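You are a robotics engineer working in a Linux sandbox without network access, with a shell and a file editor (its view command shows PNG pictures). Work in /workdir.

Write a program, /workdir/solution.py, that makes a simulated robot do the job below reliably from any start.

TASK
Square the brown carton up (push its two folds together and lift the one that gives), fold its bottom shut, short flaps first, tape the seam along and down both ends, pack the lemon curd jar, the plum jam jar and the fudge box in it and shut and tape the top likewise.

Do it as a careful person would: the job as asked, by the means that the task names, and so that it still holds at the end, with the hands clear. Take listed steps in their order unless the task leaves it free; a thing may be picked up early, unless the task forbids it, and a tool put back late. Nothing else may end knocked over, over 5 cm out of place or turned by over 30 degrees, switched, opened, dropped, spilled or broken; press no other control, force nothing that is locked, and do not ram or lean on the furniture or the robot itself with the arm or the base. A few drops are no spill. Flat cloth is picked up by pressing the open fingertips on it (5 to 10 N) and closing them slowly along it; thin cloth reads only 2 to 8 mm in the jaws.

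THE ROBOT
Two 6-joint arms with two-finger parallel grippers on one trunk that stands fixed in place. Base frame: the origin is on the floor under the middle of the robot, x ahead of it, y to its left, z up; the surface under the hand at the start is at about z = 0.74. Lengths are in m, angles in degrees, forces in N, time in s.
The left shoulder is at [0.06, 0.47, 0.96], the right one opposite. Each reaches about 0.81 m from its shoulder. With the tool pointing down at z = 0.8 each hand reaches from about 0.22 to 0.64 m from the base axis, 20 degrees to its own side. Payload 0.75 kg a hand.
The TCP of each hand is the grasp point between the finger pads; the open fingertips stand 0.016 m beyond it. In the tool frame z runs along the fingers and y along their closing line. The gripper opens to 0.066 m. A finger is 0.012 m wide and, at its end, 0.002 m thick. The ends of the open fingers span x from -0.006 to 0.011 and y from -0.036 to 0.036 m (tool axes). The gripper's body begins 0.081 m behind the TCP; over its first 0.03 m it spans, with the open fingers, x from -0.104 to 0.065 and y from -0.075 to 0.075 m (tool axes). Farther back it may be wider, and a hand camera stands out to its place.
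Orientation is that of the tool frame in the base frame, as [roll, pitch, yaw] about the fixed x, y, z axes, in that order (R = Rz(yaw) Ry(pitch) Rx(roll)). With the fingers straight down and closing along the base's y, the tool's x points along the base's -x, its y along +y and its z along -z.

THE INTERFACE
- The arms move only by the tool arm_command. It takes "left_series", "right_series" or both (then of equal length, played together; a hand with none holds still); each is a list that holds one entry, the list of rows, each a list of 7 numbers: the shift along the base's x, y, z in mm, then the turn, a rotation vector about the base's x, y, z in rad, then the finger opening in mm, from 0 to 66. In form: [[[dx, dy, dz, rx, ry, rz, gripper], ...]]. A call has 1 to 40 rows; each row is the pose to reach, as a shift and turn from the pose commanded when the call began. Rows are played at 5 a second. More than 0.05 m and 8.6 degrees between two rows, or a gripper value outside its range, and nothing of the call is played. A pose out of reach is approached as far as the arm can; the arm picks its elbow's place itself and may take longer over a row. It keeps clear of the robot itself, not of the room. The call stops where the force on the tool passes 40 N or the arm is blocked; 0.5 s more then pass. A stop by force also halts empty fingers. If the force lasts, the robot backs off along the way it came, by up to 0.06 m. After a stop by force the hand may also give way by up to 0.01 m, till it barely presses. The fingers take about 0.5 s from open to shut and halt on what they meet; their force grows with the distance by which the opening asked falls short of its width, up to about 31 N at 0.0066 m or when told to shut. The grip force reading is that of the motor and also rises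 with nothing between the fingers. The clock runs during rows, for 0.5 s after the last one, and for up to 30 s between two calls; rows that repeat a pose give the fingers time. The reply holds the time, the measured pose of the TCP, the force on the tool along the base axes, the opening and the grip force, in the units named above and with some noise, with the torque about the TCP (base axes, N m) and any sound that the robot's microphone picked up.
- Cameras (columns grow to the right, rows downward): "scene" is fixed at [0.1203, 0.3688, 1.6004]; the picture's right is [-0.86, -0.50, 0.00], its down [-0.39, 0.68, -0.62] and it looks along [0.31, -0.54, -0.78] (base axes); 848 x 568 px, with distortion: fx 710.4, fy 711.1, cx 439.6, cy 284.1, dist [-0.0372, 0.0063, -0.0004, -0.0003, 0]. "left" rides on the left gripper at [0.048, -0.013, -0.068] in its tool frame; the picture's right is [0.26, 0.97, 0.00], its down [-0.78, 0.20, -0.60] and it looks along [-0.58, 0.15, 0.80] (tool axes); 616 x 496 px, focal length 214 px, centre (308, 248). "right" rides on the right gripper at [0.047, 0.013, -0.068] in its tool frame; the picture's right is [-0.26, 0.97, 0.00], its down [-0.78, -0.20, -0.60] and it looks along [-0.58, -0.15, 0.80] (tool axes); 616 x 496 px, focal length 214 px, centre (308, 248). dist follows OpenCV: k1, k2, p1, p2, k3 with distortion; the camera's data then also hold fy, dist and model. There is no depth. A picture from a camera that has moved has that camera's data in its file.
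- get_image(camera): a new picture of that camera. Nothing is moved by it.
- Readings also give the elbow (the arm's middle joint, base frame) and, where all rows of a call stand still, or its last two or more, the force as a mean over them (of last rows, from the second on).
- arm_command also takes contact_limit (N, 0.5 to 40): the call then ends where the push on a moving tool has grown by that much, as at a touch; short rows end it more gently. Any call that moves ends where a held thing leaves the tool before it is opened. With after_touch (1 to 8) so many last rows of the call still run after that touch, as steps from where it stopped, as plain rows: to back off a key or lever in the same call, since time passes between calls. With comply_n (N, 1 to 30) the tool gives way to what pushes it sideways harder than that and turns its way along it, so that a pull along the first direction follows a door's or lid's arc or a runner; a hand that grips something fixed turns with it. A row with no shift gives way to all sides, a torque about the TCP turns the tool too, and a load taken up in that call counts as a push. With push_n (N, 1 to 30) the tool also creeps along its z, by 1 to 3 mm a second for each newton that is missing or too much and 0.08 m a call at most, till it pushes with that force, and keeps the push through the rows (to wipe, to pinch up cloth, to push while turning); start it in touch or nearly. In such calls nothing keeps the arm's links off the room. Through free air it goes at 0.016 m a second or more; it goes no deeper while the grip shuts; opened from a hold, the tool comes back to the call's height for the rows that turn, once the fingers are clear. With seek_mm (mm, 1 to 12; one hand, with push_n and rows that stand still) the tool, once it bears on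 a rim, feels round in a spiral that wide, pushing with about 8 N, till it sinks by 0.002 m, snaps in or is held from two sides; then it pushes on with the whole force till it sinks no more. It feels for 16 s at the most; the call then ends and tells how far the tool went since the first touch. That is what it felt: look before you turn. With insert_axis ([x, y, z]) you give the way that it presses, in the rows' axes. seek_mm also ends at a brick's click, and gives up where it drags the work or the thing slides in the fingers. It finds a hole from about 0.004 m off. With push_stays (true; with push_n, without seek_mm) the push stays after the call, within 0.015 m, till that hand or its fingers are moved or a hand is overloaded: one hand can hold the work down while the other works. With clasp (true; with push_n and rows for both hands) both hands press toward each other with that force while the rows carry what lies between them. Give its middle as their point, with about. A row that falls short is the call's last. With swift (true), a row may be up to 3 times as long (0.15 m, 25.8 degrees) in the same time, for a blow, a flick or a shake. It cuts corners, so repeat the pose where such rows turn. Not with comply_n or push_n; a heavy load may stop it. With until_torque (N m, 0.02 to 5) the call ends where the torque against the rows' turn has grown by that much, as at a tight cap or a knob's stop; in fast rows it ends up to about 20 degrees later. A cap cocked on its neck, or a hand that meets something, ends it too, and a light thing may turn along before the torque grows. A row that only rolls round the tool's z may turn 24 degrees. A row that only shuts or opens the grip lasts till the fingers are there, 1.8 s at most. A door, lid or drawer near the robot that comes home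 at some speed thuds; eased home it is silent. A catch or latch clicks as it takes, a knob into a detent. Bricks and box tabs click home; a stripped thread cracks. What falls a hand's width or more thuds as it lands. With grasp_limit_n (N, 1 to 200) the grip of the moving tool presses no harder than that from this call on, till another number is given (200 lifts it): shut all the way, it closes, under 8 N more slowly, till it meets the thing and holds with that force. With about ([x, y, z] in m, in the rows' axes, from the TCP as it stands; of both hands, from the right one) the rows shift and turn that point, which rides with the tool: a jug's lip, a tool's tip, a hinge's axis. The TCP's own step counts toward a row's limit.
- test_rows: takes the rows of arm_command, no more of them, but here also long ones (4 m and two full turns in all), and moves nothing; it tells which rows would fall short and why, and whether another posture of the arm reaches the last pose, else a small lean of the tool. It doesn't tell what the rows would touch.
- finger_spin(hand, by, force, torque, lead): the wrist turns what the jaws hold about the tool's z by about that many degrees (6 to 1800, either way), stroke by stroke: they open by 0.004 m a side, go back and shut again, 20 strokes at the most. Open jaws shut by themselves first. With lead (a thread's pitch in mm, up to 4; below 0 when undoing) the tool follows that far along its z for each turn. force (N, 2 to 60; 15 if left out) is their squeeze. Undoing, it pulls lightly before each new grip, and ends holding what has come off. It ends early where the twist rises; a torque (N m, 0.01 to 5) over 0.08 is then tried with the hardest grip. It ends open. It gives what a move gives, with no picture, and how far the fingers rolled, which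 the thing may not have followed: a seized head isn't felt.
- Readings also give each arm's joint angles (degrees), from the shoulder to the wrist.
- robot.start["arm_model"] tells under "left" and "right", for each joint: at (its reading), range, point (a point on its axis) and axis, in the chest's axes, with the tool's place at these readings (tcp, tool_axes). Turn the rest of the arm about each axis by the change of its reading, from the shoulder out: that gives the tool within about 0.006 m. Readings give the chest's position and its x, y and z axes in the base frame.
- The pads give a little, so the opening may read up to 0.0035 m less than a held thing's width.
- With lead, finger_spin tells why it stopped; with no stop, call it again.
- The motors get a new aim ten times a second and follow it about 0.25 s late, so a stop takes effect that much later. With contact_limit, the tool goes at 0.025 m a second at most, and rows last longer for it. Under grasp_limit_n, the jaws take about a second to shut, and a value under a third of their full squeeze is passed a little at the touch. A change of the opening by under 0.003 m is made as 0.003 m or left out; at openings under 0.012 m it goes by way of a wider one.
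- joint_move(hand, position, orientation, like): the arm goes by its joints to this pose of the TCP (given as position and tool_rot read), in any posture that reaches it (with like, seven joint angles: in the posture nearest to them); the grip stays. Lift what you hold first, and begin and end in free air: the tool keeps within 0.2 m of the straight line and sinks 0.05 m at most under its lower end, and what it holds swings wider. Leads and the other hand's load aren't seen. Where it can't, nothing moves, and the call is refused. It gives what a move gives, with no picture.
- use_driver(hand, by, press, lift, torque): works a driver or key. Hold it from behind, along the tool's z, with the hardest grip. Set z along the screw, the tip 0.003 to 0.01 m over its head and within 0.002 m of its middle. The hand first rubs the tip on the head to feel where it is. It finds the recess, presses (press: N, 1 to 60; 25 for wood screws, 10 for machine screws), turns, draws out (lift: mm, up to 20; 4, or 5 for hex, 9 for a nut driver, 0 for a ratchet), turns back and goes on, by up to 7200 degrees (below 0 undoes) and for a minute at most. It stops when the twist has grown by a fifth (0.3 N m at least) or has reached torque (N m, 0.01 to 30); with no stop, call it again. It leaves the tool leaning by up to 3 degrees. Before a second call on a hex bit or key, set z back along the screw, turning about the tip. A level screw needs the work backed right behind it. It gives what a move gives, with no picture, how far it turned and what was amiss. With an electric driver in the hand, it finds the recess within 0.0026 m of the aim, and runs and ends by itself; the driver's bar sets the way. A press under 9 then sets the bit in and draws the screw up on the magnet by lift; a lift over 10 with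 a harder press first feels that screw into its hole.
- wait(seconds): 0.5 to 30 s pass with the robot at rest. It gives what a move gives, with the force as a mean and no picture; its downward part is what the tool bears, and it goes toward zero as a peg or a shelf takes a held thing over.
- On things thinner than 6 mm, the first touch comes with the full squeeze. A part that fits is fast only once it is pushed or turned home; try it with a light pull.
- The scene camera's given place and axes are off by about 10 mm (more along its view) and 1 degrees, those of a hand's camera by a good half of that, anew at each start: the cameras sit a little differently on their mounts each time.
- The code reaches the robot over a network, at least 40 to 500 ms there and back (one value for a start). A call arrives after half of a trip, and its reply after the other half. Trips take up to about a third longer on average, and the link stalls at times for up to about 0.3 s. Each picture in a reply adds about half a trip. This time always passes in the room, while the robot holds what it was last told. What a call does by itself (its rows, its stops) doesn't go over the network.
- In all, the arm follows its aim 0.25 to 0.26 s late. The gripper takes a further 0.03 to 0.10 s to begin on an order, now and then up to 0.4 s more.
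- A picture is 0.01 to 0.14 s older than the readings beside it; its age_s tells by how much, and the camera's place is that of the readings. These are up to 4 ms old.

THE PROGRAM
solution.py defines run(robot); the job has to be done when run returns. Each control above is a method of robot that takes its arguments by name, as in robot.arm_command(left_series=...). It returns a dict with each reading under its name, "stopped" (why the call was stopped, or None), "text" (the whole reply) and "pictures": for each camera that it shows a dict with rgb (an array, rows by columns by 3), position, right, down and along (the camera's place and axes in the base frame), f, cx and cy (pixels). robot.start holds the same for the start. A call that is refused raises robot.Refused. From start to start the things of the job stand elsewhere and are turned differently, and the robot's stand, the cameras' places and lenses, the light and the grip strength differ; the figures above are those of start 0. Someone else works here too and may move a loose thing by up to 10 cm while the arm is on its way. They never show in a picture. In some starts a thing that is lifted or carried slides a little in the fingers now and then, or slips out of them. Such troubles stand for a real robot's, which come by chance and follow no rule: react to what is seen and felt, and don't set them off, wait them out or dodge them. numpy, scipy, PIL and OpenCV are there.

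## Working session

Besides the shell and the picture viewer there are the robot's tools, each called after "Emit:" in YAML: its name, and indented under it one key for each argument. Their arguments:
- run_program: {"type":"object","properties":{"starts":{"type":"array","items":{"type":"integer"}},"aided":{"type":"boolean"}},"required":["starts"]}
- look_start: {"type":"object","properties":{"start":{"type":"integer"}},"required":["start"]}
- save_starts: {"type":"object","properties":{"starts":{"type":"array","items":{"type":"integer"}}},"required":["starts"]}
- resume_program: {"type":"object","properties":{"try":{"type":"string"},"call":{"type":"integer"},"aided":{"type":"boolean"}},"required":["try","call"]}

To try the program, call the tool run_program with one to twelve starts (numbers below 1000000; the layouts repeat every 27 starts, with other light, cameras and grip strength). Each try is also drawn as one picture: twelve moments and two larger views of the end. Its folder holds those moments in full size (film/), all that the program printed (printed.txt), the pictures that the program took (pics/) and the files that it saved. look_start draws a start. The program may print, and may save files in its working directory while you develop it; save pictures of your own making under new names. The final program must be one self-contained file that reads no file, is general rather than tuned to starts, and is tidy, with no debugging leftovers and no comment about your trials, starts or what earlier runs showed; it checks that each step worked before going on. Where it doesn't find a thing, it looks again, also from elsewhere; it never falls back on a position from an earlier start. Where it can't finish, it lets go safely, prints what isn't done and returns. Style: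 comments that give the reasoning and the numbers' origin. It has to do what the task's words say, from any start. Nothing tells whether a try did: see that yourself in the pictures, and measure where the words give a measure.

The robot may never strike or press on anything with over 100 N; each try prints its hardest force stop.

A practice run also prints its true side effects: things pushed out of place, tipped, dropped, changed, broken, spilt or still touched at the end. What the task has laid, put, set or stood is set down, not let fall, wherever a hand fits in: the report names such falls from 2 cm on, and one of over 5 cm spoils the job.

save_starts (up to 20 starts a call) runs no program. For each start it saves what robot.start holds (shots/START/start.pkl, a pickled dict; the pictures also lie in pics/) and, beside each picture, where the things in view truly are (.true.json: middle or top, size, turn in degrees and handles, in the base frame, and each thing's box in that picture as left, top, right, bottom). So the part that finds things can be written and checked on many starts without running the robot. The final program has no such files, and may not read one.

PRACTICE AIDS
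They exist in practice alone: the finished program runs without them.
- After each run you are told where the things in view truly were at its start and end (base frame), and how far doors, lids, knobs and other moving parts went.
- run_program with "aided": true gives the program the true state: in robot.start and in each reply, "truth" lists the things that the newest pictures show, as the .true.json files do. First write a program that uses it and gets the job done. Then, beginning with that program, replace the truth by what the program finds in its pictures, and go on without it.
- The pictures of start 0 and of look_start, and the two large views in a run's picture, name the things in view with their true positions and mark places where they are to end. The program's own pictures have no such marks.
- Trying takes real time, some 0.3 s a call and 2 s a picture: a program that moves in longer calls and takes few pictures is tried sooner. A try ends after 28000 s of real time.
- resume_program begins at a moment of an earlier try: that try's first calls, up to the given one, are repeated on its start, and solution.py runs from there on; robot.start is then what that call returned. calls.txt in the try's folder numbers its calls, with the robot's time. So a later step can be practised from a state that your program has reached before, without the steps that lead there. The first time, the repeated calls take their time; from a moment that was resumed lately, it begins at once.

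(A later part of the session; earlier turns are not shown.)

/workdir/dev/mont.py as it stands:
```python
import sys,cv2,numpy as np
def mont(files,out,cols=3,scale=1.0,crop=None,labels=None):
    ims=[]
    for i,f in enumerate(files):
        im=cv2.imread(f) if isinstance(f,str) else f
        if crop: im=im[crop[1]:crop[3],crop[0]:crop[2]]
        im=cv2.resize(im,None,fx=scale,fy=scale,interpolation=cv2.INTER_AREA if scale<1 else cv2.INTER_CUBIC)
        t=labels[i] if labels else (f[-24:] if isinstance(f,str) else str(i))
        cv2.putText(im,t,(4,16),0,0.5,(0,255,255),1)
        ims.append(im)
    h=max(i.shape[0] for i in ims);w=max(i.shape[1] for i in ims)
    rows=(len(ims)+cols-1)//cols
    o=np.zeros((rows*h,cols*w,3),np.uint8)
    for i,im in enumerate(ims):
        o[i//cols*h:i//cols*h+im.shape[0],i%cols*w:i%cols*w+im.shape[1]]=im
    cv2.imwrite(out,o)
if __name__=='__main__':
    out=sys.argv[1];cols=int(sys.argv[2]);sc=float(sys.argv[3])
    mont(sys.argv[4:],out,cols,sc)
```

```bash
cd /workdir; cat dev/e3.py dev/e6.py dev/e7.py dev/e8.py; cat dev/mk.sh dev/see.sh
```

```text
Z=np.array([0,0,1.])
def alpha(b):
    for n in ('left','right'):
        t=T(b.last,f'brown carton {n} wall')
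        if t: return t['now']
    return 180-T(b.last,'brown carton back wall')['now']
def square(b):
    C=T(b.last,'brown carton'); c=np.array(C['centre']); a=np.radians(C['yaw'])
    u=np.array([np.cos(a),np.sin(a),0]); n=np.cross(Z,u); c[2]=0.74
    LF=c-0.105*u; H=c+0.105*u; RF=H+0.15*u
    th=np.radians(38)
    RL=frame(u*np.sin(th)-Z*np.cos(th),-Z)
    RR=frame(-u*np.sin(th)-Z*np.cos(th),Z)
    tipL=RL@[0.003,0,0.016]; tipR=RR@[0.003,0,0.016]
    pl=LF-0.012*u-tipL; pr=RF+0.016*u-tipR
    b.go(left=[(pl+0.15*Z,RL,0),(pl+0.03*Z,RL)],right=[(pr+0.15*Z,RR,0),(pr+0.03*Z,RR)]); brief(b,'above')
    b.go(left=(pl-0.002*Z,RL),right=(pr-0.006*Z,RR),v=0.03); brief(b,f'down')
    zl=b.pose('left')[0][2]; zr=b.pose('right')[0][2]
    b.pic('scene')
    pl[2]=zl+0.0007; pr[2]=zr+0.0062
    def servo(tl,tr,k=3):
        for i in range(k):
            b.go(left=(b.cmd['left'][0]+(tl-b.pose('left')[0]),RL),right=(b.cmd['right'][0]+(tr-b.pose('right')[0]),RR),v=0.03)
    servo(pl+0.002*Z,pr+0.002*Z,2)
    pl=pl+0.010*u; pr=pr-0.012*u
    servo(pl,pr)
    ol=b.cmd['left'][0]-b.pose('left')[0]; orr=b.cmd['right'][0]-b.pose('right')[0]
    for F,up in ((8,0),(8,0.02),(11,0.02),(14,0.02),(17,0.02),(19,0.02)):
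        b.go(left=loaded('left',pl+ol*Z,RL,F*u),right=loaded('right',pr+orr*Z+up*Z,RR,-F*u),v=0.03); brief(b,f'F {F} {up}')
        if alpha(b)>4: break
    arc=lambda al: pr+0.15*(u*(np.cos(np.radians(al))-1)+Z*np.sin(np.radians(al)))
    for al,F in ((15,11),(30,8),(45,6),(60,5),(75,4),(86,3)):
        t=arc(al)
        b.go(left=loaded('left',pl,RL,F*u),right=loaded('right',t,RR,-F*unit(t-pl)),v=0.05); brief(b,f'al {al}')
    b.go(left=loaded('left',pl,RL,2*u),right=loaded('right',t,RR,-4*Z-3*u),v=0.05); brief(b,f'press')
    b.go(left=[(pl-0.02*u+0.01*Z,RL)],v=0.03); brief(b,f'left off')
    b.go(left=[(pl-0.04*u+0.1*Z,RL),(pl-0.15*u+0.25*Z,RL)]); brief(b,f'left off')
    for al in (95,105):
        t=arc(al); b.go(right=loaded('right',t,RR,-4*unit(t-arc(0)+0.15*u)-2*u),v=0.05); brief(b,f'al {al}')
    for al in (115,125,135,143,150):
        t=arc(al); b.go(right=loaded('right',t,RR,-7*Z-1.5*u),v=0.05); brief(b,f'al {al}')
    b.pic('scene')
    b.go(right=[(arc(al)+0.01*Z,RR) for al in (135,120,105,90)]+[(arc(80)+0.03*Z,RR),(arc(70)+0.1*Z,RR)],v=0.05); brief(b,'off')
    b.pic('scene')
def run0(robot):
    b=Bot(robot); square(b)
def clasp_pose(c,u,m,half,tilt,gap=0):
    """tools on the end walls; m: carton axis along which tool +x lies; tilt toward m"""
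    out={}
    for h in SIDE:
        d=u*SIDE[h]; b_=np.radians(tilt)
        z=d*np.cos(b_)+m*np.sin(b_); x=m*np.cos(b_)-d*np.sin(b_); R=np.column_stack([x,np.cross(z,x),z])
        edge=0.0025-0.0085*np.clip(tilt/8,-1,1)
        out[h]=(c-d*(half+gap)-R@[edge,0,0.016],R)
    return out
def squeeze(P,u,F):
    return {h:loaded(h,*P[h],F*u*SIDE[h]) for h in P}
def flip1(b):
    C=T(b.last,'brown carton'); c=np.array(C['centre']); a=np.radians(C['yaw'])
    u=np.array([np.cos(a),np.sin(a),0]); c[2]=0.74+0.10; n=np.cross(Z,u); F=6; c=c-0.022*n
    P=clasp_pose(c,u,-n,0.1085,0,0.02)
    Q={h:ik(h,P[h][0]+0.10*Z-0.02*u*SIDE[h],P[h][1],False) for h in P}; print(Q)
    b.grip=dict(left=66,right=66); jgo(b,**Q); brief(b,'over'); print(qnow(b,'left'),qnow(b,'right'))
    b.go(**P); brief(b,'beside')
    P=clasp_pose(c,u,-n,0.1085,0); b.go(**P,v=0.05); brief(b,'touch')
    b.go(**squeeze(P,u,F),v=0.05); brief(b,'squeeze')
    b.go(**squeeze(clasp_pose(c+0.04*Z,u,-n,0.1085,0),u,F),v=0.05); brief(b,'lift')
    c1=np.array([0.42,-0.08,0.74+0.195]); u1=np.array([0,-1.,0]); n=np.cross(Z,u1)
    b.go(**squeeze(clasp_pose(c1,u1,-n,0.1085,0),u1,F),v=0.08); brief(b,'lift')
    W=[squeeze(clasp_pose(c1,u1,rot([0,1,0],a)@-n,0.1085,0),u1,F) for a in range(6,91,6)]
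    b.go(**{h:[w[h] for w in W] for h in SIDE}); brief(b,'turned')
    b.pic('scene'); m=Z
    c1[2]=0.74+0.1465+0.01
    b.go(**squeeze(clasp_pose(c1,u1,m,0.1085,0),u1,F),v=0.05); brief(b,'down')
    c1[2]=0.74+0.1465-0.005
    b.go(**squeeze(clasp_pose(c1,u1,m,0.1085,0),u1,F),v=0.05); brief(b,'down')
    b.go(**clasp_pose(c1,u1,m,0.1085,0,0.02),v=0.05); brief(b,'release')
    b.go(**clasp_pose(c1+0.16*Z,u1,m,0.1085,0,0.06),v=0.1); brief(b,'up')
    b.pic('scene'); b.take(b.r.wait(seconds=0.5))
def run(robot):
    b=Bot(robot); square(b); flip1(b); b.truth(sub='wall')
def way(f,L): 
    W=[f(*x) for x in L]; return {h:[w[h] for w in W] for h in W[0]}
def shorts(b):
    c,u=tube(b); print('tube',c,u); n=np.cross(Z,u)
    def pt(s,hh,g=66,F=0,Fz=0):
        o={}
        for h in SIDE:
            d=u*SIDE[h]; H=c-0.105*d; H[2]=0.909
            R=frame(-Z+0.18*d+0.15*n,-u); k=R[:,1]*np.sign(R[:,1]@d)
            o[h]=loaded(h,H+s*d+hh*Z+(0.01-0.005*SIDE[h])*n-k*(g/2000)-R@[0.0025,0,0.016],R,F*d-Fz*Z)+(g,)
        return o
    P=pt(-0.05,0.07); b.grip=dict(left=66,right=66)
    jgo(b,**{h:ik(h,P[h][0],P[h][1],False) for h in P}); brief(b,'over')
    b.go(**pt(-0.025,0.055),v=0.08)
    L=[]
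    for a,r in ((0,0.055),(15,0.055),(30,0.055),(50,0.055),(70,0.052),(90,0.045)):
        a=np.radians(a); M=0.14*min(1,a/0.3)
        L.append((r*np.sin(a),r*np.cos(a)+0.002,66,M/r*np.cos(a)+1.5*np.cos(a),(M/r+2)*np.sin(a)))
    b.go(**way(pt,L),v=0.06); brief(b,'fold')
    b.go(**pt(0.042,-0.028,60,0,6),v=0.06); brief(b,'down')
    for s,g in ((0.03,40),(0.02,26),(0.014,19),(0.01,14)):
        b.go(**pt(s,-0.028,g,0,6),v=0.03,hold=1); brief(b,f'squeeze {g}'); print('    ff',b.last['left_finger_force'],b.last['right_finger_force'])
    b.pic('scene')
    b.go(**pt(0.04,-0.022,60,0,4),v=0.08); brief(b,'open')
    b.go(**way(pt,((0.04,0.04),(-0.03,0.11))),v=0.15); brief(b,'off')
    b.pic('scene')
def yaw90(b,goal):
    c,u=tube(b); n=np.cross(Z,u); print('tube',c,u)
    p=c-0.0767*n; p[2]=0.972; R=frame(-Z,-n)
    W=[]
    for f in np.linspace(0,1,12):
        Q=rot(Z,f*np.degrees(np.arctan2(n[0],n[1]))); cc=c+(goal-c)*f; q=cc+Q@(p-c); q[2]=p[2]; W.append((q,Q@R))
    jgo(b,left=(np.array([0.33,0.2,1.05]),DOWN),right=plan('right',[(p+0.05*Z,R)]+W,qnow(b,'right'))); brief(b,'over')
    b.go(right=(p+0.05*Z,R,40),v=0.1)
    b.go(right=(p,R,40),v=0.1); brief(b,'down')
    b.go(right=(b.cmd['right'][0]+p-b.pose('right')[0],R,0),hold=2); brief(b,'shut')
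    d=b.cmd['right'][0]-p
    b.go(right=[(q+d,Q) for q,Q in W],v=0.1,w=30); brief(b,'turned')
    b.go(right=(None,None,40),hold=2); b.go(right=(W[-1][0]+0.07*Z,None)); brief(b,'off'); b.pic('scene')
def run(robot):
    b=Bot(robot); square(b); flip1(b); shorts(b)
def yaw90(b,goal):
    c,u=tube(b); n=np.cross(Z,u); print('tube',c,u)
    p=c-0.0767*n; p[2]=0.935; R=frame(-Z,-n)
    W=[]
    for f in np.linspace(0,1,12):
        Q=rot(Z,f*(4+np.degrees(np.arctan2(n[0],n[1])))); cc=c+(goal-c)*f; q=cc+Q@(p-c); q[2]=p[2]; W.append((q,Q@R))
    e=np.radians(40); L=frame([0,-np.cos(e),-np.sin(e)],[-1,0,0])
    b.grip['right']=40
    jgo(b,left=ik('left',np.array([0.38,0.13,1.05]),L,False),right=plan('right',[(p+0.085*Z,R)]+W,qnow(b,'right'))); brief(b,'over')
    b.go(right=(p,R,40),v=0.1); brief(b,'down')
    b.go(right=(None,R,0),hold=2); brief(b,'shut')
    d=b.cmd['right'][0]-p
    b.go(right=[(q+d,Q) for q,Q in W],v=0.1,w=30); brief(b,'turned'); b.pic('scene'); b.take(b.r.wait(seconds=0.5))
def longs(b,top=0.9125):
    c,u=tube(b); print('tube',c,u); u=u*np.sign(u[0]); n=np.cross(Z,u); c[2]=top
    def pt(h,s,hh,el,x,g=50,F=0,Fz=0):
        d=-n*SIDE[h]; H=c-0.0767*d; e=np.radians(el)
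        z=d*np.cos(e)-Z*np.sin(e); X=d*np.sin(e)+Z*np.cos(e); R=np.column_stack([X,np.cross(z,X),z])
        if h=='right': R=frame(z,-n)
        return loaded(h,H+s*d+hh*Z+x*u-R@[-0.006*(h=='left'),0,0.016],R,F*d-Fz*Z)+(g,)
    def fold(h,el,x,g):
        L=[pt(h,-0.025,0.06,el,x,g)]
        for a in (0,20,45,70,90):
            a=np.radians(a); r=0.058; M=0.2*min(1,a/0.3)
            L.append(pt(h,r*np.sin(a),r*np.cos(a)+0.002,el,x,g,(M/r+1.5)*np.cos(a),(M/r+7)*np.sin(a)))
        return L
    b.go(left=fold('left',35,-0.03,50),v=0.08); brief(b,'left flap')
    b.go(right=(None,None,30),hold=1); p,R=b.cmd['right']
    b.go(right=[(p+0.1*Z,R),pt('right',-0.04,0.1,60,0.04,0)]); brief(b,'let go')
    b.go(right=fold('right',60,0.04,0),v=0.08); brief(b,'right flap')
    b.pic('scene')
    b.go(left=[pt('left',0.057,0.012,30,-0.06),pt('left',0.097,0.012,24,-0.06)],v=0.08); brief(b,'across')
    b.go(left=pt('left',0.097,0.002,24,-0.06,Fz=11),v=0.08); brief(b,'press')
    b.go(right=[pt('right',0.05,0.05,60,0.04,0),pt('right',-0.06,0.11,60,0.04,0)]); brief(b,'off')
    b.pic('scene'); b.pic('right'); b.take(b.r.wait(seconds=0.5))
def run(robot):
    b=Bot(robot); square(b); flip1(b); shorts(b); yaw90(b,np.array([0.385,-0.11,0])); longs(b)
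#!/bin/bash
# mk.sh "files" [try call]
cd /workdir
( cat $1; if [ -n "$2" ]; then echo "RESUME=('$2',$3)"; else echo "RESUME=None"; fi; cat dev/harness.py ) > solution.py
python3 -m py_compile solution.py
#!/bin/bash
# see.sh cols scale : print out.txt of newest run (live part) and montage of its pictures
cd /workdir; d=$(ls -d runs/* | tail -1); echo $d
if grep -q "live from here" $d/out.txt; then sed -n '/live from here/,$p' $d/out.txt; else cat $d/out.txt; fi
f=$(ls $d/pics/*.png | grep -v /000_); [ -n "$f" ] && python3 dev/mont.py v/a.png ${1:-3} ${2:-1} $f
```

```bash
cd /workdir; cat dev/harness.py dev/e5.py dev/e9.py dev/viz.py dev/top.py; ls runs | tail -5; ls runs/032_start11 runs/032_start11/*; cat shots/11/pics/000_scene.true.json | head -c 5000
```

```text
# ---------------- practice harness (not part of the final program) ----------------
import pickle as _pk, builtins as _bi, traceback as _tb, os as _os
_out=open('out.txt','w',buffering=1)
def print(*a,**k): _bi.print(*a,file=_out,**k)
def _pack(r):
    r=dict(r)
    if 'pictures' in r: r['pictures']={c:dict(p,rgb=cv2.imencode('.png',p['rgb'],[cv2.IMWRITE_PNG_COMPRESSION,1])[1]) for c,p in r['pictures'].items()}
    return r
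def _unpack(r):
    r=dict(r)
    if 'pictures' in r: r['pictures']={c:dict(p,rgb=cv2.imdecode(p['rgb'],1)) for c,p in r['pictures'].items()}
    return r
def _load(d):
    L=[]
    with open(d+'/rec.pkl','rb') as f:
        while True:
            try: L.append(_pk.load(f))
            except EOFError: return L
def _same(a,b):
    if isinstance(a,dict): return a.keys()==b.keys() and all(_same(a[k],b[k]) for k in a)
    if isinstance(a,(str,bool)) or a is None: return a==b
    return np.shape(a)==np.shape(b) and np.allclose(a,b,atol=0.05)
class _Rec:
    def __init__(s,robot,resume):
        s.r=robot; s.Refused=robot.Refused; s.f=open('rec.pkl','wb'); s.n=0; s.old=[]
        s.start=robot.start
        if resume:
            s.old=_load('/workdir/runs/'+resume[0])[:resume[1]+1]; s.start=_unpack(s.old[0][2])
        _pk.dump(('start',{},_pack(s.start)),s.f)
    def __getattr__(s,name):
        def call(**kw):
            s.n+=1
            if s.n<len(s.old):
                nm,k,r=s.old[s.n]
                if nm!=name: raise RuntimeError(f'replay differs at call {s.n}: {nm} / {name}')
                if not _same(k,kw): print(f'!! replay args differ at call {s.n}')
                _pk.dump((nm,k,r),s.f); s.f.flush()
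                if s.n==len(s.old)-1: print('======== live from here')
                return _unpack(r)
            try: r=getattr(s.r,name)(**kw)
            except s.Refused as e:
                s.n-=1; print('REFUSED',name,e); raise
            _pk.dump((name,kw,_pack(r)),s.f); s.f.flush()
            return r
        return call
_run=run
def run(robot):
    global REC
    REC=_Rec(robot,RESUME)
    try: _run(REC)
    except Exception: print(_tb.format_exc()); _bi.print(_tb.format_exc()[-600:])
GX=-0.050; GY=-0.0174
RG=np.array([0.141,-0.050,0])
class Gun: pass
gun=Gun(); gun.R=rot([0,1,0],-54)@np.diag([1,-1,-1.]); gun.p=gun.R@[-GX,-GY,0]
def gunR(s,lean):
    gx=-Z*np.cos(np.radians(lean))-s*np.sin(np.radians(lean)); gz=np.cross(Z,s)
    return np.column_stack([gx,np.cross(gz,gx),gz])
def gunpose(P,s,lean):
    G=gunR(s,lean); R=G@gun.R.T; return P-G@RG-R@gun.p,R
def info(b,tag,cal=False):
    r=b.last; p,R=b.pose('right'); g=gun_truth(b,R@gun.R)
    o=f"[{b.n}] {tag} t={r['time']} e={np.round((p-b.cmd['right'][0])*1000)} er={np.round(Rot.from_matrix(R@b.cmd['right'][1].T).as_rotvec(degrees=True))} F={np.round(r['right_wrist_force'])} M={r['right_moment']} w={r['right_gripper_width']*1000:.1f} ff={r['right_finger_force']} roller est {np.round((p+R@(gun.p+gun.R@RG))*1000)}"
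    if g:
        c,G=g; o+=f" true {np.round((c+G@RG)*1000)} slip {np.round(Rot.from_matrix((R@gun.R).T@G).as_rotvec(degrees=True))}"
        if cal: gun.R=R.T@G; gun.p=R.T@(c-p); o+=f' CAL {gun.p} {Rot.from_matrix(gun.R@np.diag([1,-1,-1.])).as_rotvec(degrees=True)}'
    extra=[l for l in r['text'].split('\n') if l and not l.startswith(("left","right","time","chest","stops so far"))]
    print(o,state(r),*extra)
    for t in b.last.get('truth',[]):
        if 'tape' in t['name'] and t['name']!='red tape gun': print('      ',t)
def fetch(b):
    G=T(b.last,'red tape gun')
    g=np.array(G['centre']); a=np.radians(G['yaw']); gx=np.array([np.cos(a),np.sin(a),0]); gy=np.cross(Z,gx)
    R=frame(-Z,-gy); p=g+GX*gx+GY*gy; p[2]=0.766
    b.go(right=jpath('right',qnow(b,'right'),ik('right',p+0.12*Z,R)),w=42)
    b.go(right=(p+0.04*Z,R,50))
    for i in range(2): b.go(right=(b.cmd['right'][0]+p-b.pose('right')[0],R,50),v=0.05)
    b.go(right=(None,R,0),hold=2); b.pic('right'); info(b,'shut')
    b.go(right=[(p+0.19*(np.sin(a)*Z+(1-np.cos(a))*gx),R) for a in np.radians([15,30,45,56])]+[(p+0.08*gx+0.28*Z,R)],v=0.1); info(b,'lift')
    b.take(b.r.wait(seconds=1)); info(b,'lift')
def run(robot):
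    b=Bot(robot)
    fetch(b)
    L=look('left',np.array([0.37,-0.03,0.87]),[0.37,-0.25,0.85],-Z)
    s=np.array([-1.,0,0]); P=np.array([0.46,-0.27,0.7515+0.0125])
    A=gunpose(P+0.08*Z,s,20); print(ik('right',*A))
    b.go(right=jpath('right',ik('right',*b.cmd['right']),ik('right',*A)),left=jpath('left',qnow(b,'left'),ik('left',*L)),w=42)
    b.pic('left'); b.pic('right'); b.take(b.r.wait(seconds=0.5)); info(b,'upright',True)
    L=look('left',np.array([0.37,0.10,0.87]),[0.37,-0.12,0.85],-Z)
    P=np.array([0.385,-0.105,0.761])
    b.go(left=L,right=gunpose(P+0.06*Z,s,10))
    for lean,d in ((10,1),(45,1),(62,1),(45,-1),(-30,-1)):
        b.go(right=gunpose(P+0.04*Z,s,lean),v=0.1); info(b,f'over {lean}')
        b.go(right=gunpose(P-0.015*Z,s,lean),v=0.05,hold=5); info(b,f'press {lean}')
        b.pic('left')
        b.go(right=gunpose(P-0.015*Z+0.05*s*d,s,lean),v=0.05); info(b,f'along {lean}')
        b.go(right=gunpose(P+0.04*Z+0.05*s*d,s,lean),v=0.05); info(b,f'up {lean}')
        b.pic('left')
def way(f,L): 
    W=[f(*x) for x in L]; return {h:[w[h] for w in W] for h in W[0]}
def shorts(b):
    c,u=tube(b); print('tube',c,u); n=np.cross(Z,u)
    def pt(s,hh,phi=15,g=66,n0=0.025,el=30):
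        o={}
        for h in SIDE:
            d=u*SIDE[h]; H=c-0.105*d; H[2]=0.909; e=np.radians(el); f=np.radians(phi)
            z=d*np.cos(e)-Z*np.sin(e); up=d*np.sin(e)+Z*np.cos(e)
            k=n*np.cos(f)+up*np.sin(f); X=up*np.cos(f)-n*np.sin(f); R=np.column_stack([X,np.cross(z,X),z])
            o[h]=(H+s*d+hh*Z+n0*n+k*(g/2000+0.002)-0.016*z+0.003*X,R,g)
        return o
    P=pt(-0.05,0.07); b.grip=dict(left=66,right=66)
    jgo(b,**{h:ik(h,P[h][0],P[h][1],False) for h in P}); brief(b,'over')
    for x in ((-0.025,0.045),(-0.008,0.045),(0.004,0.045),(0.015,0.04),(0.026,0.03),(0.036,0.012)):
        b.go(**pt(*x),v=0.08); brief(b,f'fold {x}')
        if x[0] in (-0.008,0.015): b.pic('left'); b.pic('right')
    return
    for phi,g in ((35,66),(50,66),(65,66),(80,66),(90,55),(90,35),(90,15)):
        b.go(**pt(0.036,-0.02,phi,g),v=0.08,w=25,hold=1); brief(b,f'roll {phi} {g}')
    b.pic('scene')
    b.go(**pt(0.036,-0.01,90,35),v=0.08)
    b.go(right=[pt(-0.05,0.0,90,35)['right'],pt(-0.05,0.06,90,0)['right'],pt(0.05,0.06,90,0,0.025,40)['right'],pt(0.05,0.02,90,0,0.025,40)['right']],v=0.1); brief(b,'right on top')
    b.go(left=[pt(-0.05,0.0,90,35)['left'],pt(-0.07,0.08,90,0)['left']],v=0.1); brief(b,'left out')
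    b.go(right=pt(0.05,-0.015,90,0,0.025,40)['right'],v=0.08,hold=10); brief(b,'press')
    b.go(right=pt(0.0,0.10,90,0,0.025,40)['right'],v=0.15); brief(b,'off')
    b.pic('scene')
def yaw90(b,goal):
    c,u=tube(b); n=np.cross(Z,u); print('tube',c,u)
    p=c-0.0767*n; p[2]=0.972; R=frame(-Z,-n)
    W=[]
    for f in np.linspace(0,1,12):
        Q=rot(Z,f*np.degrees(np.arctan2(n[0],n[1]))); cc=c+(goal-c)*f; q=cc+Q@(p-c); q[2]=p[2]; W.append((q,Q@R))
    jgo(b,left=(np.array([0.33,0.2,1.05]),DOWN),right=plan('right',[(p+0.05*Z,R)]+W,qnow(b,'right'))); brief(b,'over')
    b.go(right=(p+0.05*Z,R,40),v=0.1)
    b.go(right=(p,R,40),v=0.1); brief(b,'down')
    b.go(right=(b.cmd['right'][0]+p-b.pose('right')[0],R,0),hold=2); brief(b,'shut')
    d=b.cmd['right'][0]-p
    b.go(right=[(q+d,Q) for q,Q in W],v=0.1,w=30); brief(b,'turned')
    b.go(right=(None,None,40),hold=2); b.go(right=(W[-1][0]+0.07*Z,None)); brief(b,'off'); b.pic('scene')
def run(robot):
    b=Bot(robot); square(b); flip1(b); shorts(b)
import json,cv2,numpy as np
def loadcam(f):
    d=json.load(open(f.replace('.png','.json')))
    d={k:(np.array(v,float) if isinstance(v,list) else v) for k,v in d.items()}
    d['rgb']=cv2.imread(f)[:,:,::-1].copy(); return d
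def proj(c,P):
    P=np.atleast_2d(P)-c['position']; z=P@c['along']; x=P@c['right']/z; y=P@c['down']/z
    if 'dist' in c:
        k1,k2,p1,p2,k3=c['dist']; r=x*x+y*y; g=1+k1*r+k2*r*r+k3*r**3
        x,y=x*g+2*p1*x*y+p2*(r+2*x*x),y*g+p1*(r+2*y*y)+2*p2*x*y
    return np.stack([c['cx']+c['f']*x,c['cy']+c.get('fy',c['f'])*y],-1)
import sys,json,cv2,numpy as np; sys.path.insert(0,'/workdir/dev')
from viz import *
def top(c,z=0.74,x0=0.1,x1=0.9,y0=-0.75,y1=0.45,res=0.004):
    xs=np.arange(x1,x0,-res); ys=np.arange(y1,y0,-res)
    X,Y=np.meshgrid(xs,ys,indexing='ij'); P=np.stack([X,Y,np.full_like(X,z)],-1).reshape(-1,3)
    uv=proj(c,P).reshape(*X.shape,2).astype(np.float32); uv[((P-c['position'])@c['along']).reshape(X.shape)<0.02]=-1
    return cv2.remap(c['rgb'][:,:,::-1],uv[...,0],uv[...,1],cv2.INTER_LINEAR)
if __name__=='__main__':
    T=[]
    for s in range(27):
        im=top(loadcam(f'shots/{s}/pics/000_scene.png')).copy()
        for x in (0.2,0.3): r=int((0.9-x)/0.004); im[r,::4]=(0,255,255)
        im[::4,int(0.45/0.004)]=(0,255,255)
        cv2.putText(im,str(s),(3,15),0,0.5,(0,255,0),1); T.append(im)
    T+=[T[0]*0]*3
    cv2.imwrite('v/a.png',np.vstack([np.hstack(T[i:i+5]) for i in range(0,30,5)]))
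028_start11
029_start11
030_start11
031_start11
032_start11
runs/032_start11/calls.txt
runs/032_start11/film.png
runs/032_start11/log.pkl
runs/032_start11/out.txt
runs/032_start11/printed.txt
runs/032_start11/rec.pkl
runs/032_start11/solution.py

runs/032_start11:
calls.txt
film
film.png
log.pkl
out.txt
pics
printed.txt
rec.pkl
solution.py

runs/032_start11/film:
00_82s.png
01_82s.png
02_87s.png
03_87s.png
04_94s.png
05_94s.png
06_100s.png
07_107s.png
08_107s.png
09_107s.png
10_112s.png
11_114s.png

runs/032_start11/pics:
076_scene.json
076_scene.png
083_scene.json
083_scene.png
091_scene.json
091_scene.png
095_scene.json
095_scene.png
096_right.json
096_right.png
{"time_s": 0.0, "things": [{"name": "brown carton", "centre": [0.494, -0.057, 0.742], "size": [0.21, 0.096, 0.004], "yaw": -88.0, "tilt": 0, "foot_top_z": [0.74, 0.743]}, {"name": "lemon curd jar", "centre": [0.336, 0.157, 0.772], "size": [0.053, 0.053, 0.064], "yaw": 67.0, "tilt": 0, "foot_top_z": [0.74, 0.804], "box": [321, 265, 353, 310]}, {"name": "brown carton inside", "top": [0.452, -0.058, 0.818], "size": [0.198, 0.138], "yaw": -88.0}, {"name": "plum jam jar", "centre": [0.69, 0.217, 0.772], "size": [0.053, 0.053, 0.064], "yaw": 40.0, "tilt": 0, "foot_top_z": [0.74, 0.804], "box": [503, 231, 532, 272]}, {"name": "fudge box", "centre": [0.558, 0.223, 0.757], "size": [0.09, 0.05, 0.035], "yaw": 90.0, "tilt": 0, "foot_top_z": [0.74, 0.775], "box": [434, 243, 468, 284]}, {"name": "brown carton left bottom flap", "centre": [0.411, -0.029, 0.748], "handles": [[0.382, -0.054, 0.749]], "moves": "turns", "axis": [0.03, -1.0, 0.03], "pivot": [0.449, -0.028, 0.748], "now": 0.0, "shut_open": [90.0, 0.0], "box": [364, 329, 424, 389]}, {"name": "brown carton front bottom flap", "centre": [0.408, -0.06, 0.742], "handles":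 [[0.377, -0.027, 0.742]], "moves": "turns", "axis": [-0.03, 1.0, 0.0], "pivot": [0.446, -0.058, 0.742], "now": 0.0, "shut_open": [90.0, 0.0], "box": [362, 337, 422, 421]}, {"name": "brown carton back bottom flap", "centre": [0.413, -0.209, 0.751], "handles": [[0.384, -0.244, 0.751]], "moves": "turns", "axis": [0.03, -1.0, 0.0], "pivot": [0.451, -0.208, 0.751], "now": 0.0, "shut_open": [90.0, 0.0], "box": [375, 384, 452, 494]}, {"name": "brown carton left wall", "centre": [0.493, -0.027, 0.748], "moves": "turns", "axis": [-1.0, -0.03, 0.0], "pivot": [0.496, -0.102, 0.749], "now": 2.0, "shut_open": [90.0, 0.0], "box": [406, 322, 480, 382]}, {"name": "brown carton right bottom flap", "centre": [0.418, -0.239, 0.744], "handles": [[0.387, -0.216, 0.744]], "moves": "turns", "axis": [-0.03, 1.0, -0.03], "pivot": [0.456, -0.238, 0.744], "now": -0.0, "shut_open": [90.0, 0.0], "box": [400, 484, 453, 495]}, {"name": "brown carton back wall", "centre": [0.499, -0.207, 0.751], "moves": "turns", "axis": [-1.0, -0.03, 0.0], "pivot": [0.503, -0.311, 0.749], "now": 178.0, "shut_open": [90.0, 0.0], "box": [422, 374, 523, 486]}, {"name": "brown carton left top flap", "centre": [0.576, -0.024, 0.748], "handles": [[0.606, -0.023, 0.748]], "moves": "turns", "axis": [-0.03, 1.0, -0.03], "pivot": [0.538, -0.025, 0.748], "now": 0.0, "shut_open": [90.0, 0.0], "box": [458, 317, 525, 374]}, {"name": "brown carton right wall", "centre": [0.5, -0.237, 0.744], "moves": "turns", "axis": [-1.0, -0.03, 0.0], "pivot": [0.498, -0.162, 0.743], "now": 2.0, "shut_open": [90.0, 0.0], "box": [456, 475, 520, 487]}, {"name": "brown carton front top flap", "centre": [0.581, -0.054, 0.742], "handles": [[0.61, -0.053, 0.742]], "moves": "turns", "axis": [0.03, -1.0, 0.0], "pivot": [0.543, -0.055, 0.742], "now": 0.0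, "shut_open": [90.0, 0.0], "box": [482, 318, 526, 375]}, {"name": "brown carton back top flap", "centre": [0.586, -0.204, 0.751], "handles": [[0.615, -0.203, 0.751]], "moves": "turns", "axis": [-0.03, 1.0, 0.0], "pivot": [0.547, -0.205, 0.751], "now": 0.0, "shut_open": [90.0, 0.0], "box": [483, 369, 574, 472]}]}
```

View /workdir/start0/pics/000_scene.png

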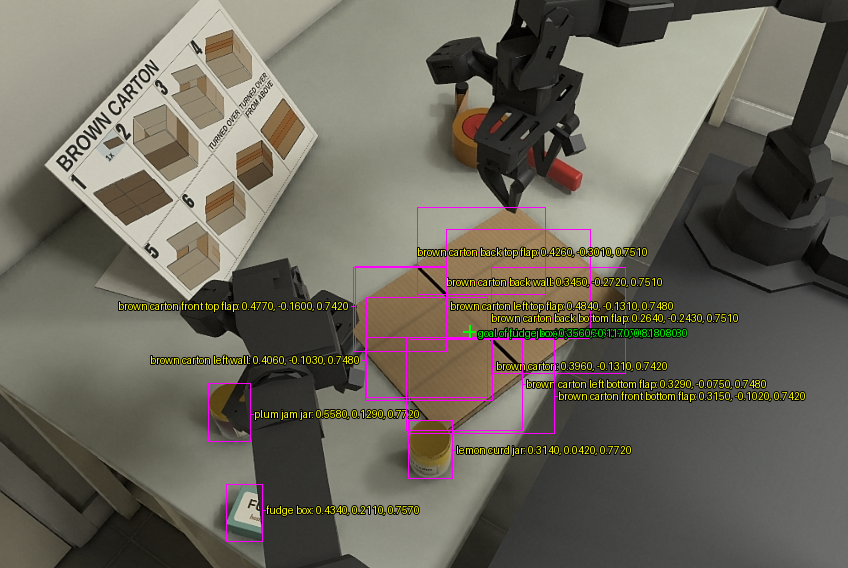

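```bash
cd /workdir; bash dev/see.sh 3 0.9; cat runs/032_start11/calls.txt | tail -22 | cut -c1-200
```

```text
runs/032_start11
======== live from here
tube [ 0.3915 -0.0725  0.864 ] [-0.0698 -0.9976  0.    ]
[57] over t=85.7 l: p=[ 384  127 1048] e=[ 5 -3 -2] F=[ 7 -5  0] w=66 r: p=[ 317  -68 1020] e=[ 2 -1  0] F=[-6 -9 -4] w=40  C[0.315, -0.065, 0.864] yaw-94.0 tilt90 rbf=94 lbf=95 rw=88 lw=88 ftf=1 
[58] down t=87.3 l: p=[ 384  127 1048] e=[ 4 -3 -2] F=[ 6 -4  1] w=66 r: p=[318 -67 940] e=[3 0 5] F=[0 2 4] w=40  C[0.315, -0.065, 0.864] yaw-94.0 tilt90 lbf=95 rbf=94 lw=88 rw=88 ftf=1 
[59] shut t=88.7 l: p=[ 384  127 1048] e=[ 4 -3 -2] F=[ 5 -4  0] w=66 r: p=[318 -67 940] e=[4 0 5] F=[1 1 6] w=2  C[0.322, -0.066, 0.864] yaw-93.0 tilt90 lbf=95 rbf=94 lw=87 rw=87 
[60] turned t=93.9 l: p=[ 384  128 1049] e=[ 4 -2 -1] F=[ 6 -3  0] w=66 r: p=[ 392 -188  939] e=[ 1 -2  4] F=[-6 -5  0] w=2  C[0.392, -0.191, 0.864] yaw3.0 tilt90 fbf=3 lbf=95 rbf=94 lw=87 rw=87 
tube [ 0.3915 -0.114   0.864 ] [0.9986 0.0523 0.    ]
[63] left flap t=100.1 l: p=[360 -85 922] e=[ 5 -5 31] F=[-2  4 16] w=50 r: p=[ 394 -190  939] e=[ 3 -3  4] F=[-4 -3  3] w=2  C[0.394, -0.193, 0.864] yaw3.0 tilt90 fbf=3 bbf=90 lbf=95 lw=87 rbf=94 rw=87 
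[65] let go t=103.5 l: p=[361 -86 922] e=[ 5 -5 31] F=[-2  3 15] w=50 r: p=[ 443 -236 1021] e=[ 5  0 -5] F=[9 3 1] w=0  C[0.394, -0.193, 0.864] yaw3.0 tilt90 bbf=90 lbf=95 fbf=1 lw=87 rbf=94 rw=87 
[66] right flap t=106.7 l: p=[365 -82 916] e=[10 -2 25] F=[ 1  4 13] w=50 r: p=[ 446 -156  929] e=[ 18 -11  24] F=[ 1 -6 20] w=0  C[0.4, -0.153, 0.863] yaw8.0 tilt90 lbf=95 fbf=2 bbf=90 rbf=94 lw=87 rw=87 ftf=-10 btf=12 
[68] across t=108.9 l: p=[ 336 -124  939] e=[4 2 2] F=[-3  6  3] w=50 r: p=[ 446 -152  928] e=[17 -7 24] F=[ 4 -4 19] w=0  C[0.399, -0.148, 0.862] yaw8.0 tilt89 fbf=2 lbf=95 rbf=94 bbf=69 lw=92 rw=92 ftf=-15 btf=6 
[69] press t=110.4 l: p=[ 333 -123  909] e=[ 4 -5 26] F=[-4  2 15] w=50 r: p=[ 445 -150  928] e=[17 -5 23] F=[ 4 -2 18] w=0  C[0.399, -0.146, 0.861] yaw8.0 tilt89 lbf=102 fbf=2 lw=92 rbf=94 bbf=91 rw=92 ftf=-17 btf=8 
[70] off t=112.2 l: p=[ 333 -123  911] e=[ 4 -5 27] F=[-1  2 14] w=50 r: p=[ 444 -256 1030] e=[ 5  1 -6] F=[ 5  2 -1] w=0  C[0.398, -0.147, 0.864] yaw8.0 tilt90 lbf=105 fbf=2 lw=92 bbf=91 rbf=94 ftf=-7 rw=92 btf=6 
52 78.7 s arm_command
53 78.7 s get_image
54 80.1 s arm_command
55 82.1 s arm_command
56 82.2 s get_image
57 85.7 s arm_command
58 87.3 s arm_command
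59 88.7 s arm_command
60 93.9 s arm_command
61 94.0 s get_image
62 95.1 s wait
63 100.1 s arm_command
64 101.3 s arm_command
65 103.5 s arm_command
66 106.7 s arm_command
67 106.7 s get_image
68 108.9 s arm_command
69 110.4 s arm_command
70 112.2 s arm_command
71 112.2 s get_image
72 112.4 s get_image
73 113.5 s wait
```

View /workdir/v/a.png

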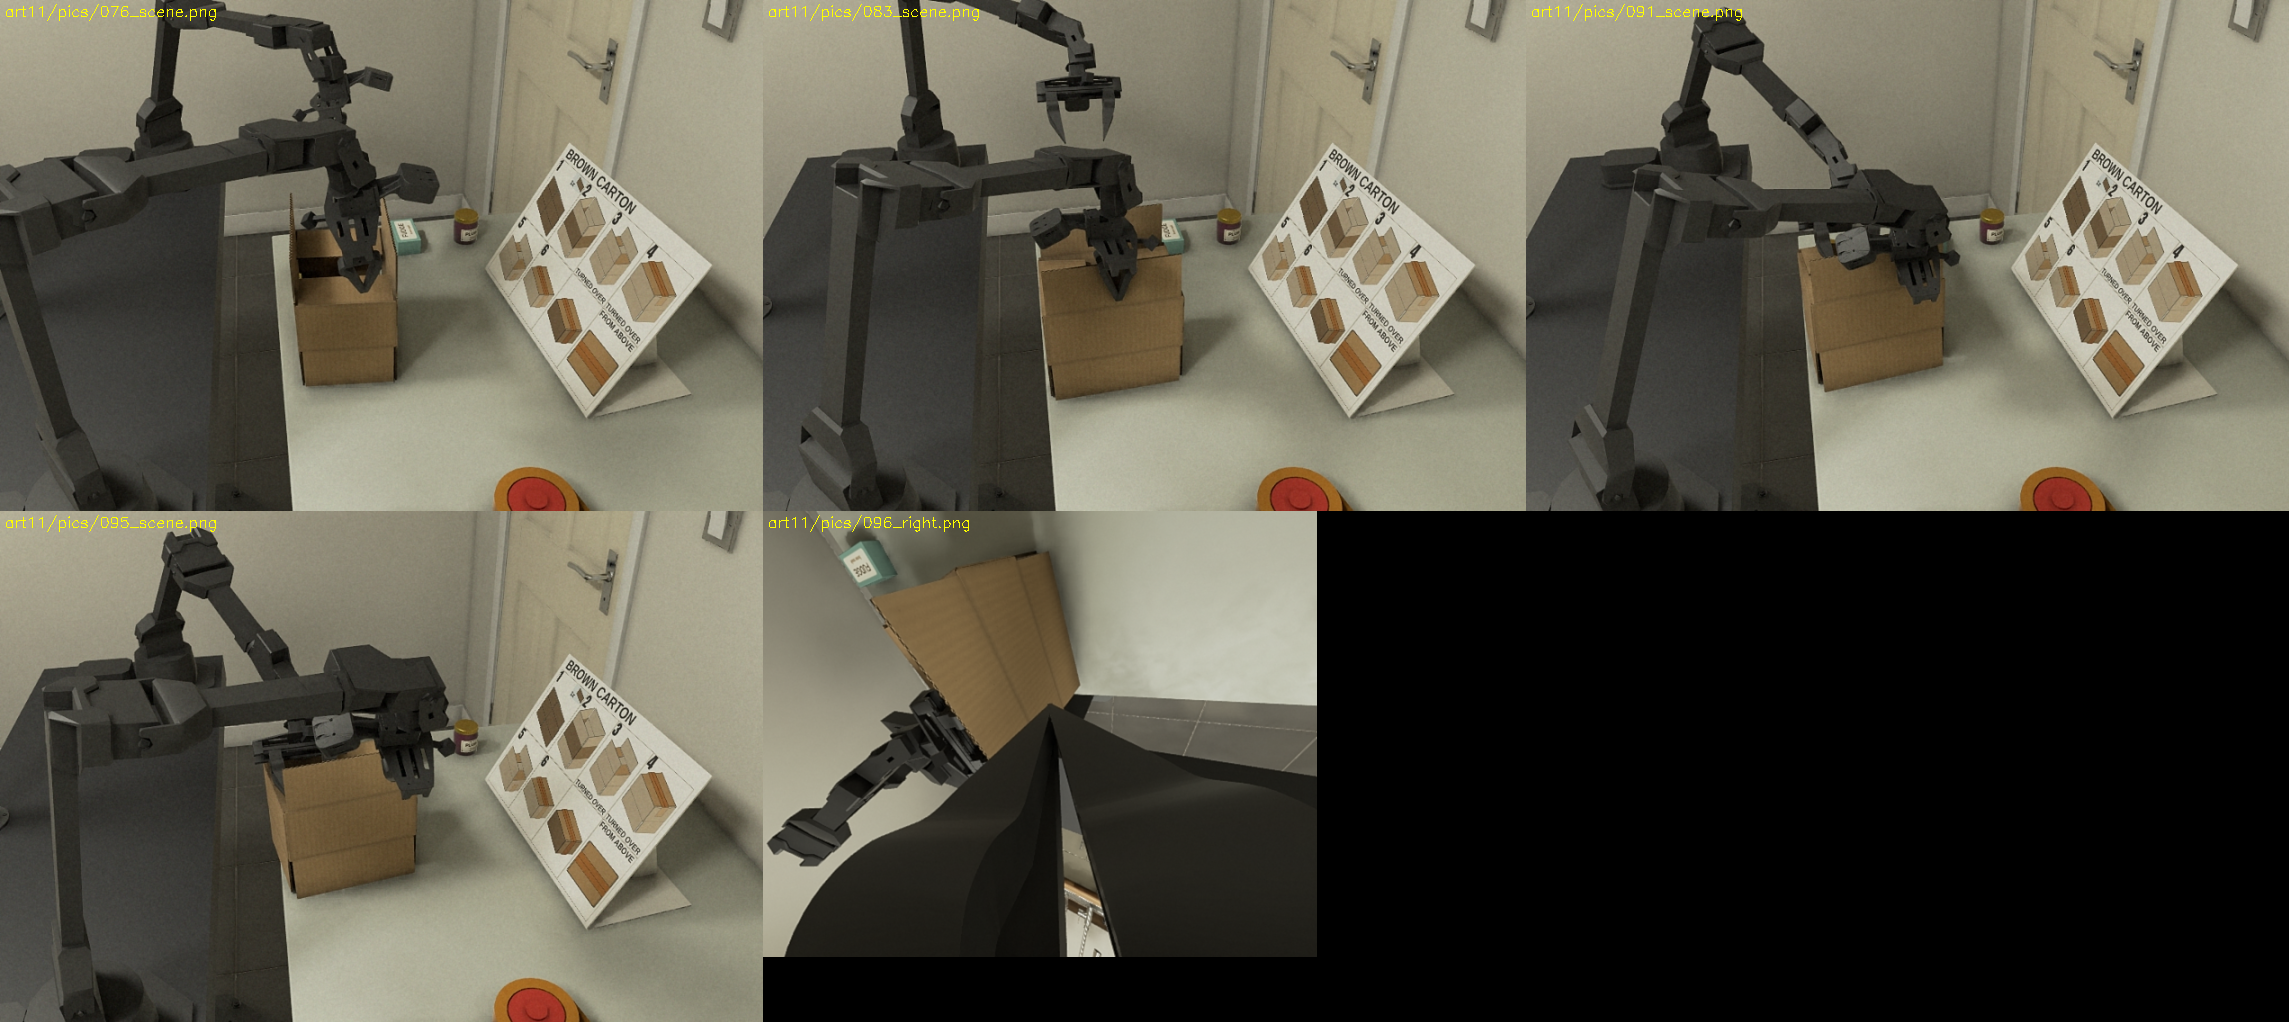

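```bash
cd /workdir; ls runs; for d in runs/01[2-6]*; do echo $d; ls $d/pics | grep png | tr '\n' ' '; echo; done; ls v
```

```text
003_start1
004_start1
005_start1
006_start1
007_start1
008_start1
009_start1
010_start11
011_start24
012_start24
013_start24
014_start24
015_start24
016_start24
017_start11
018_start11
019_start11
020_start11
021_start11
022_start11
023_start11
024_start11
025_start11
026_start11
027_start11
028_start11
029_start11
030_start11
031_start11
032_start11
runs/012_start24
000_left.png 000_right.png 000_scene.png 
runs/013_start24
000_left.png 000_right.png 000_scene.png 008_right.png 013_scene.png 017_left.png 018_right.png 024_left.png 030_left.png 033_left.png 035_left.png 
runs/014_start24
000_left.png 000_right.png 000_scene.png 008_right.png 014_left.png 015_right.png 022_left.png 028_left.png 031_left.png 033_left.png 
runs/015_start24
021_left.png 024_left.png 028_left.png 032_left.png 035_left.png 039_left.png 043_left.png 047_left.png 
runs/016_start24
023_left.png 026_left.png 030_left.png 034_left.png 038_left.png 041_left.png 045_left.png 049_left.png 053_left.png 056_left.png 
a.png
b.png
leaf.png
```

```bash
cd /workdir; python3 dev/mont.py v/a.png 3 1 runs/014_start24/pics/014_left.png runs/016_start24/pics/023_left.png runs/016_start24/pics/030_left.png runs/016_start24/pics/038_left.png runs/016_start24/pics/045_left.png runs/014_start24/pics/015_right.png; cat dev/zoom.py
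```

```text
import cv2,numpy as np,sys,glob
sys.path.insert(0,'/workdir/dev')
from mont import mont
# zoom.py cam x0 y0 x1 y1 cols scale flip
d=sorted(glob.glob('/workdir/runs/*'))[-1]; cam=sys.argv[1]; x0,y0,x1,y1,cols=map(int,sys.argv[2:7]); sc=float(sys.argv[7]); fl=len(sys.argv)>8
f=lambda im:np.clip((im/255.)**0.8*290,0,255).astype(np.uint8)
F=[n for n in sorted(glob.glob(d+f'/pics/*_{cam}.png')) if '/000_' not in n]
L=[f(cv2.imread(n)[y0:y1,x0:x1]) for n in F]
if fl: L=[i[::-1,::-1].copy() for i in L]
mont(L,'/workdir/v/a.png',cols,sc,labels=[n[-13:] for n in F])
```

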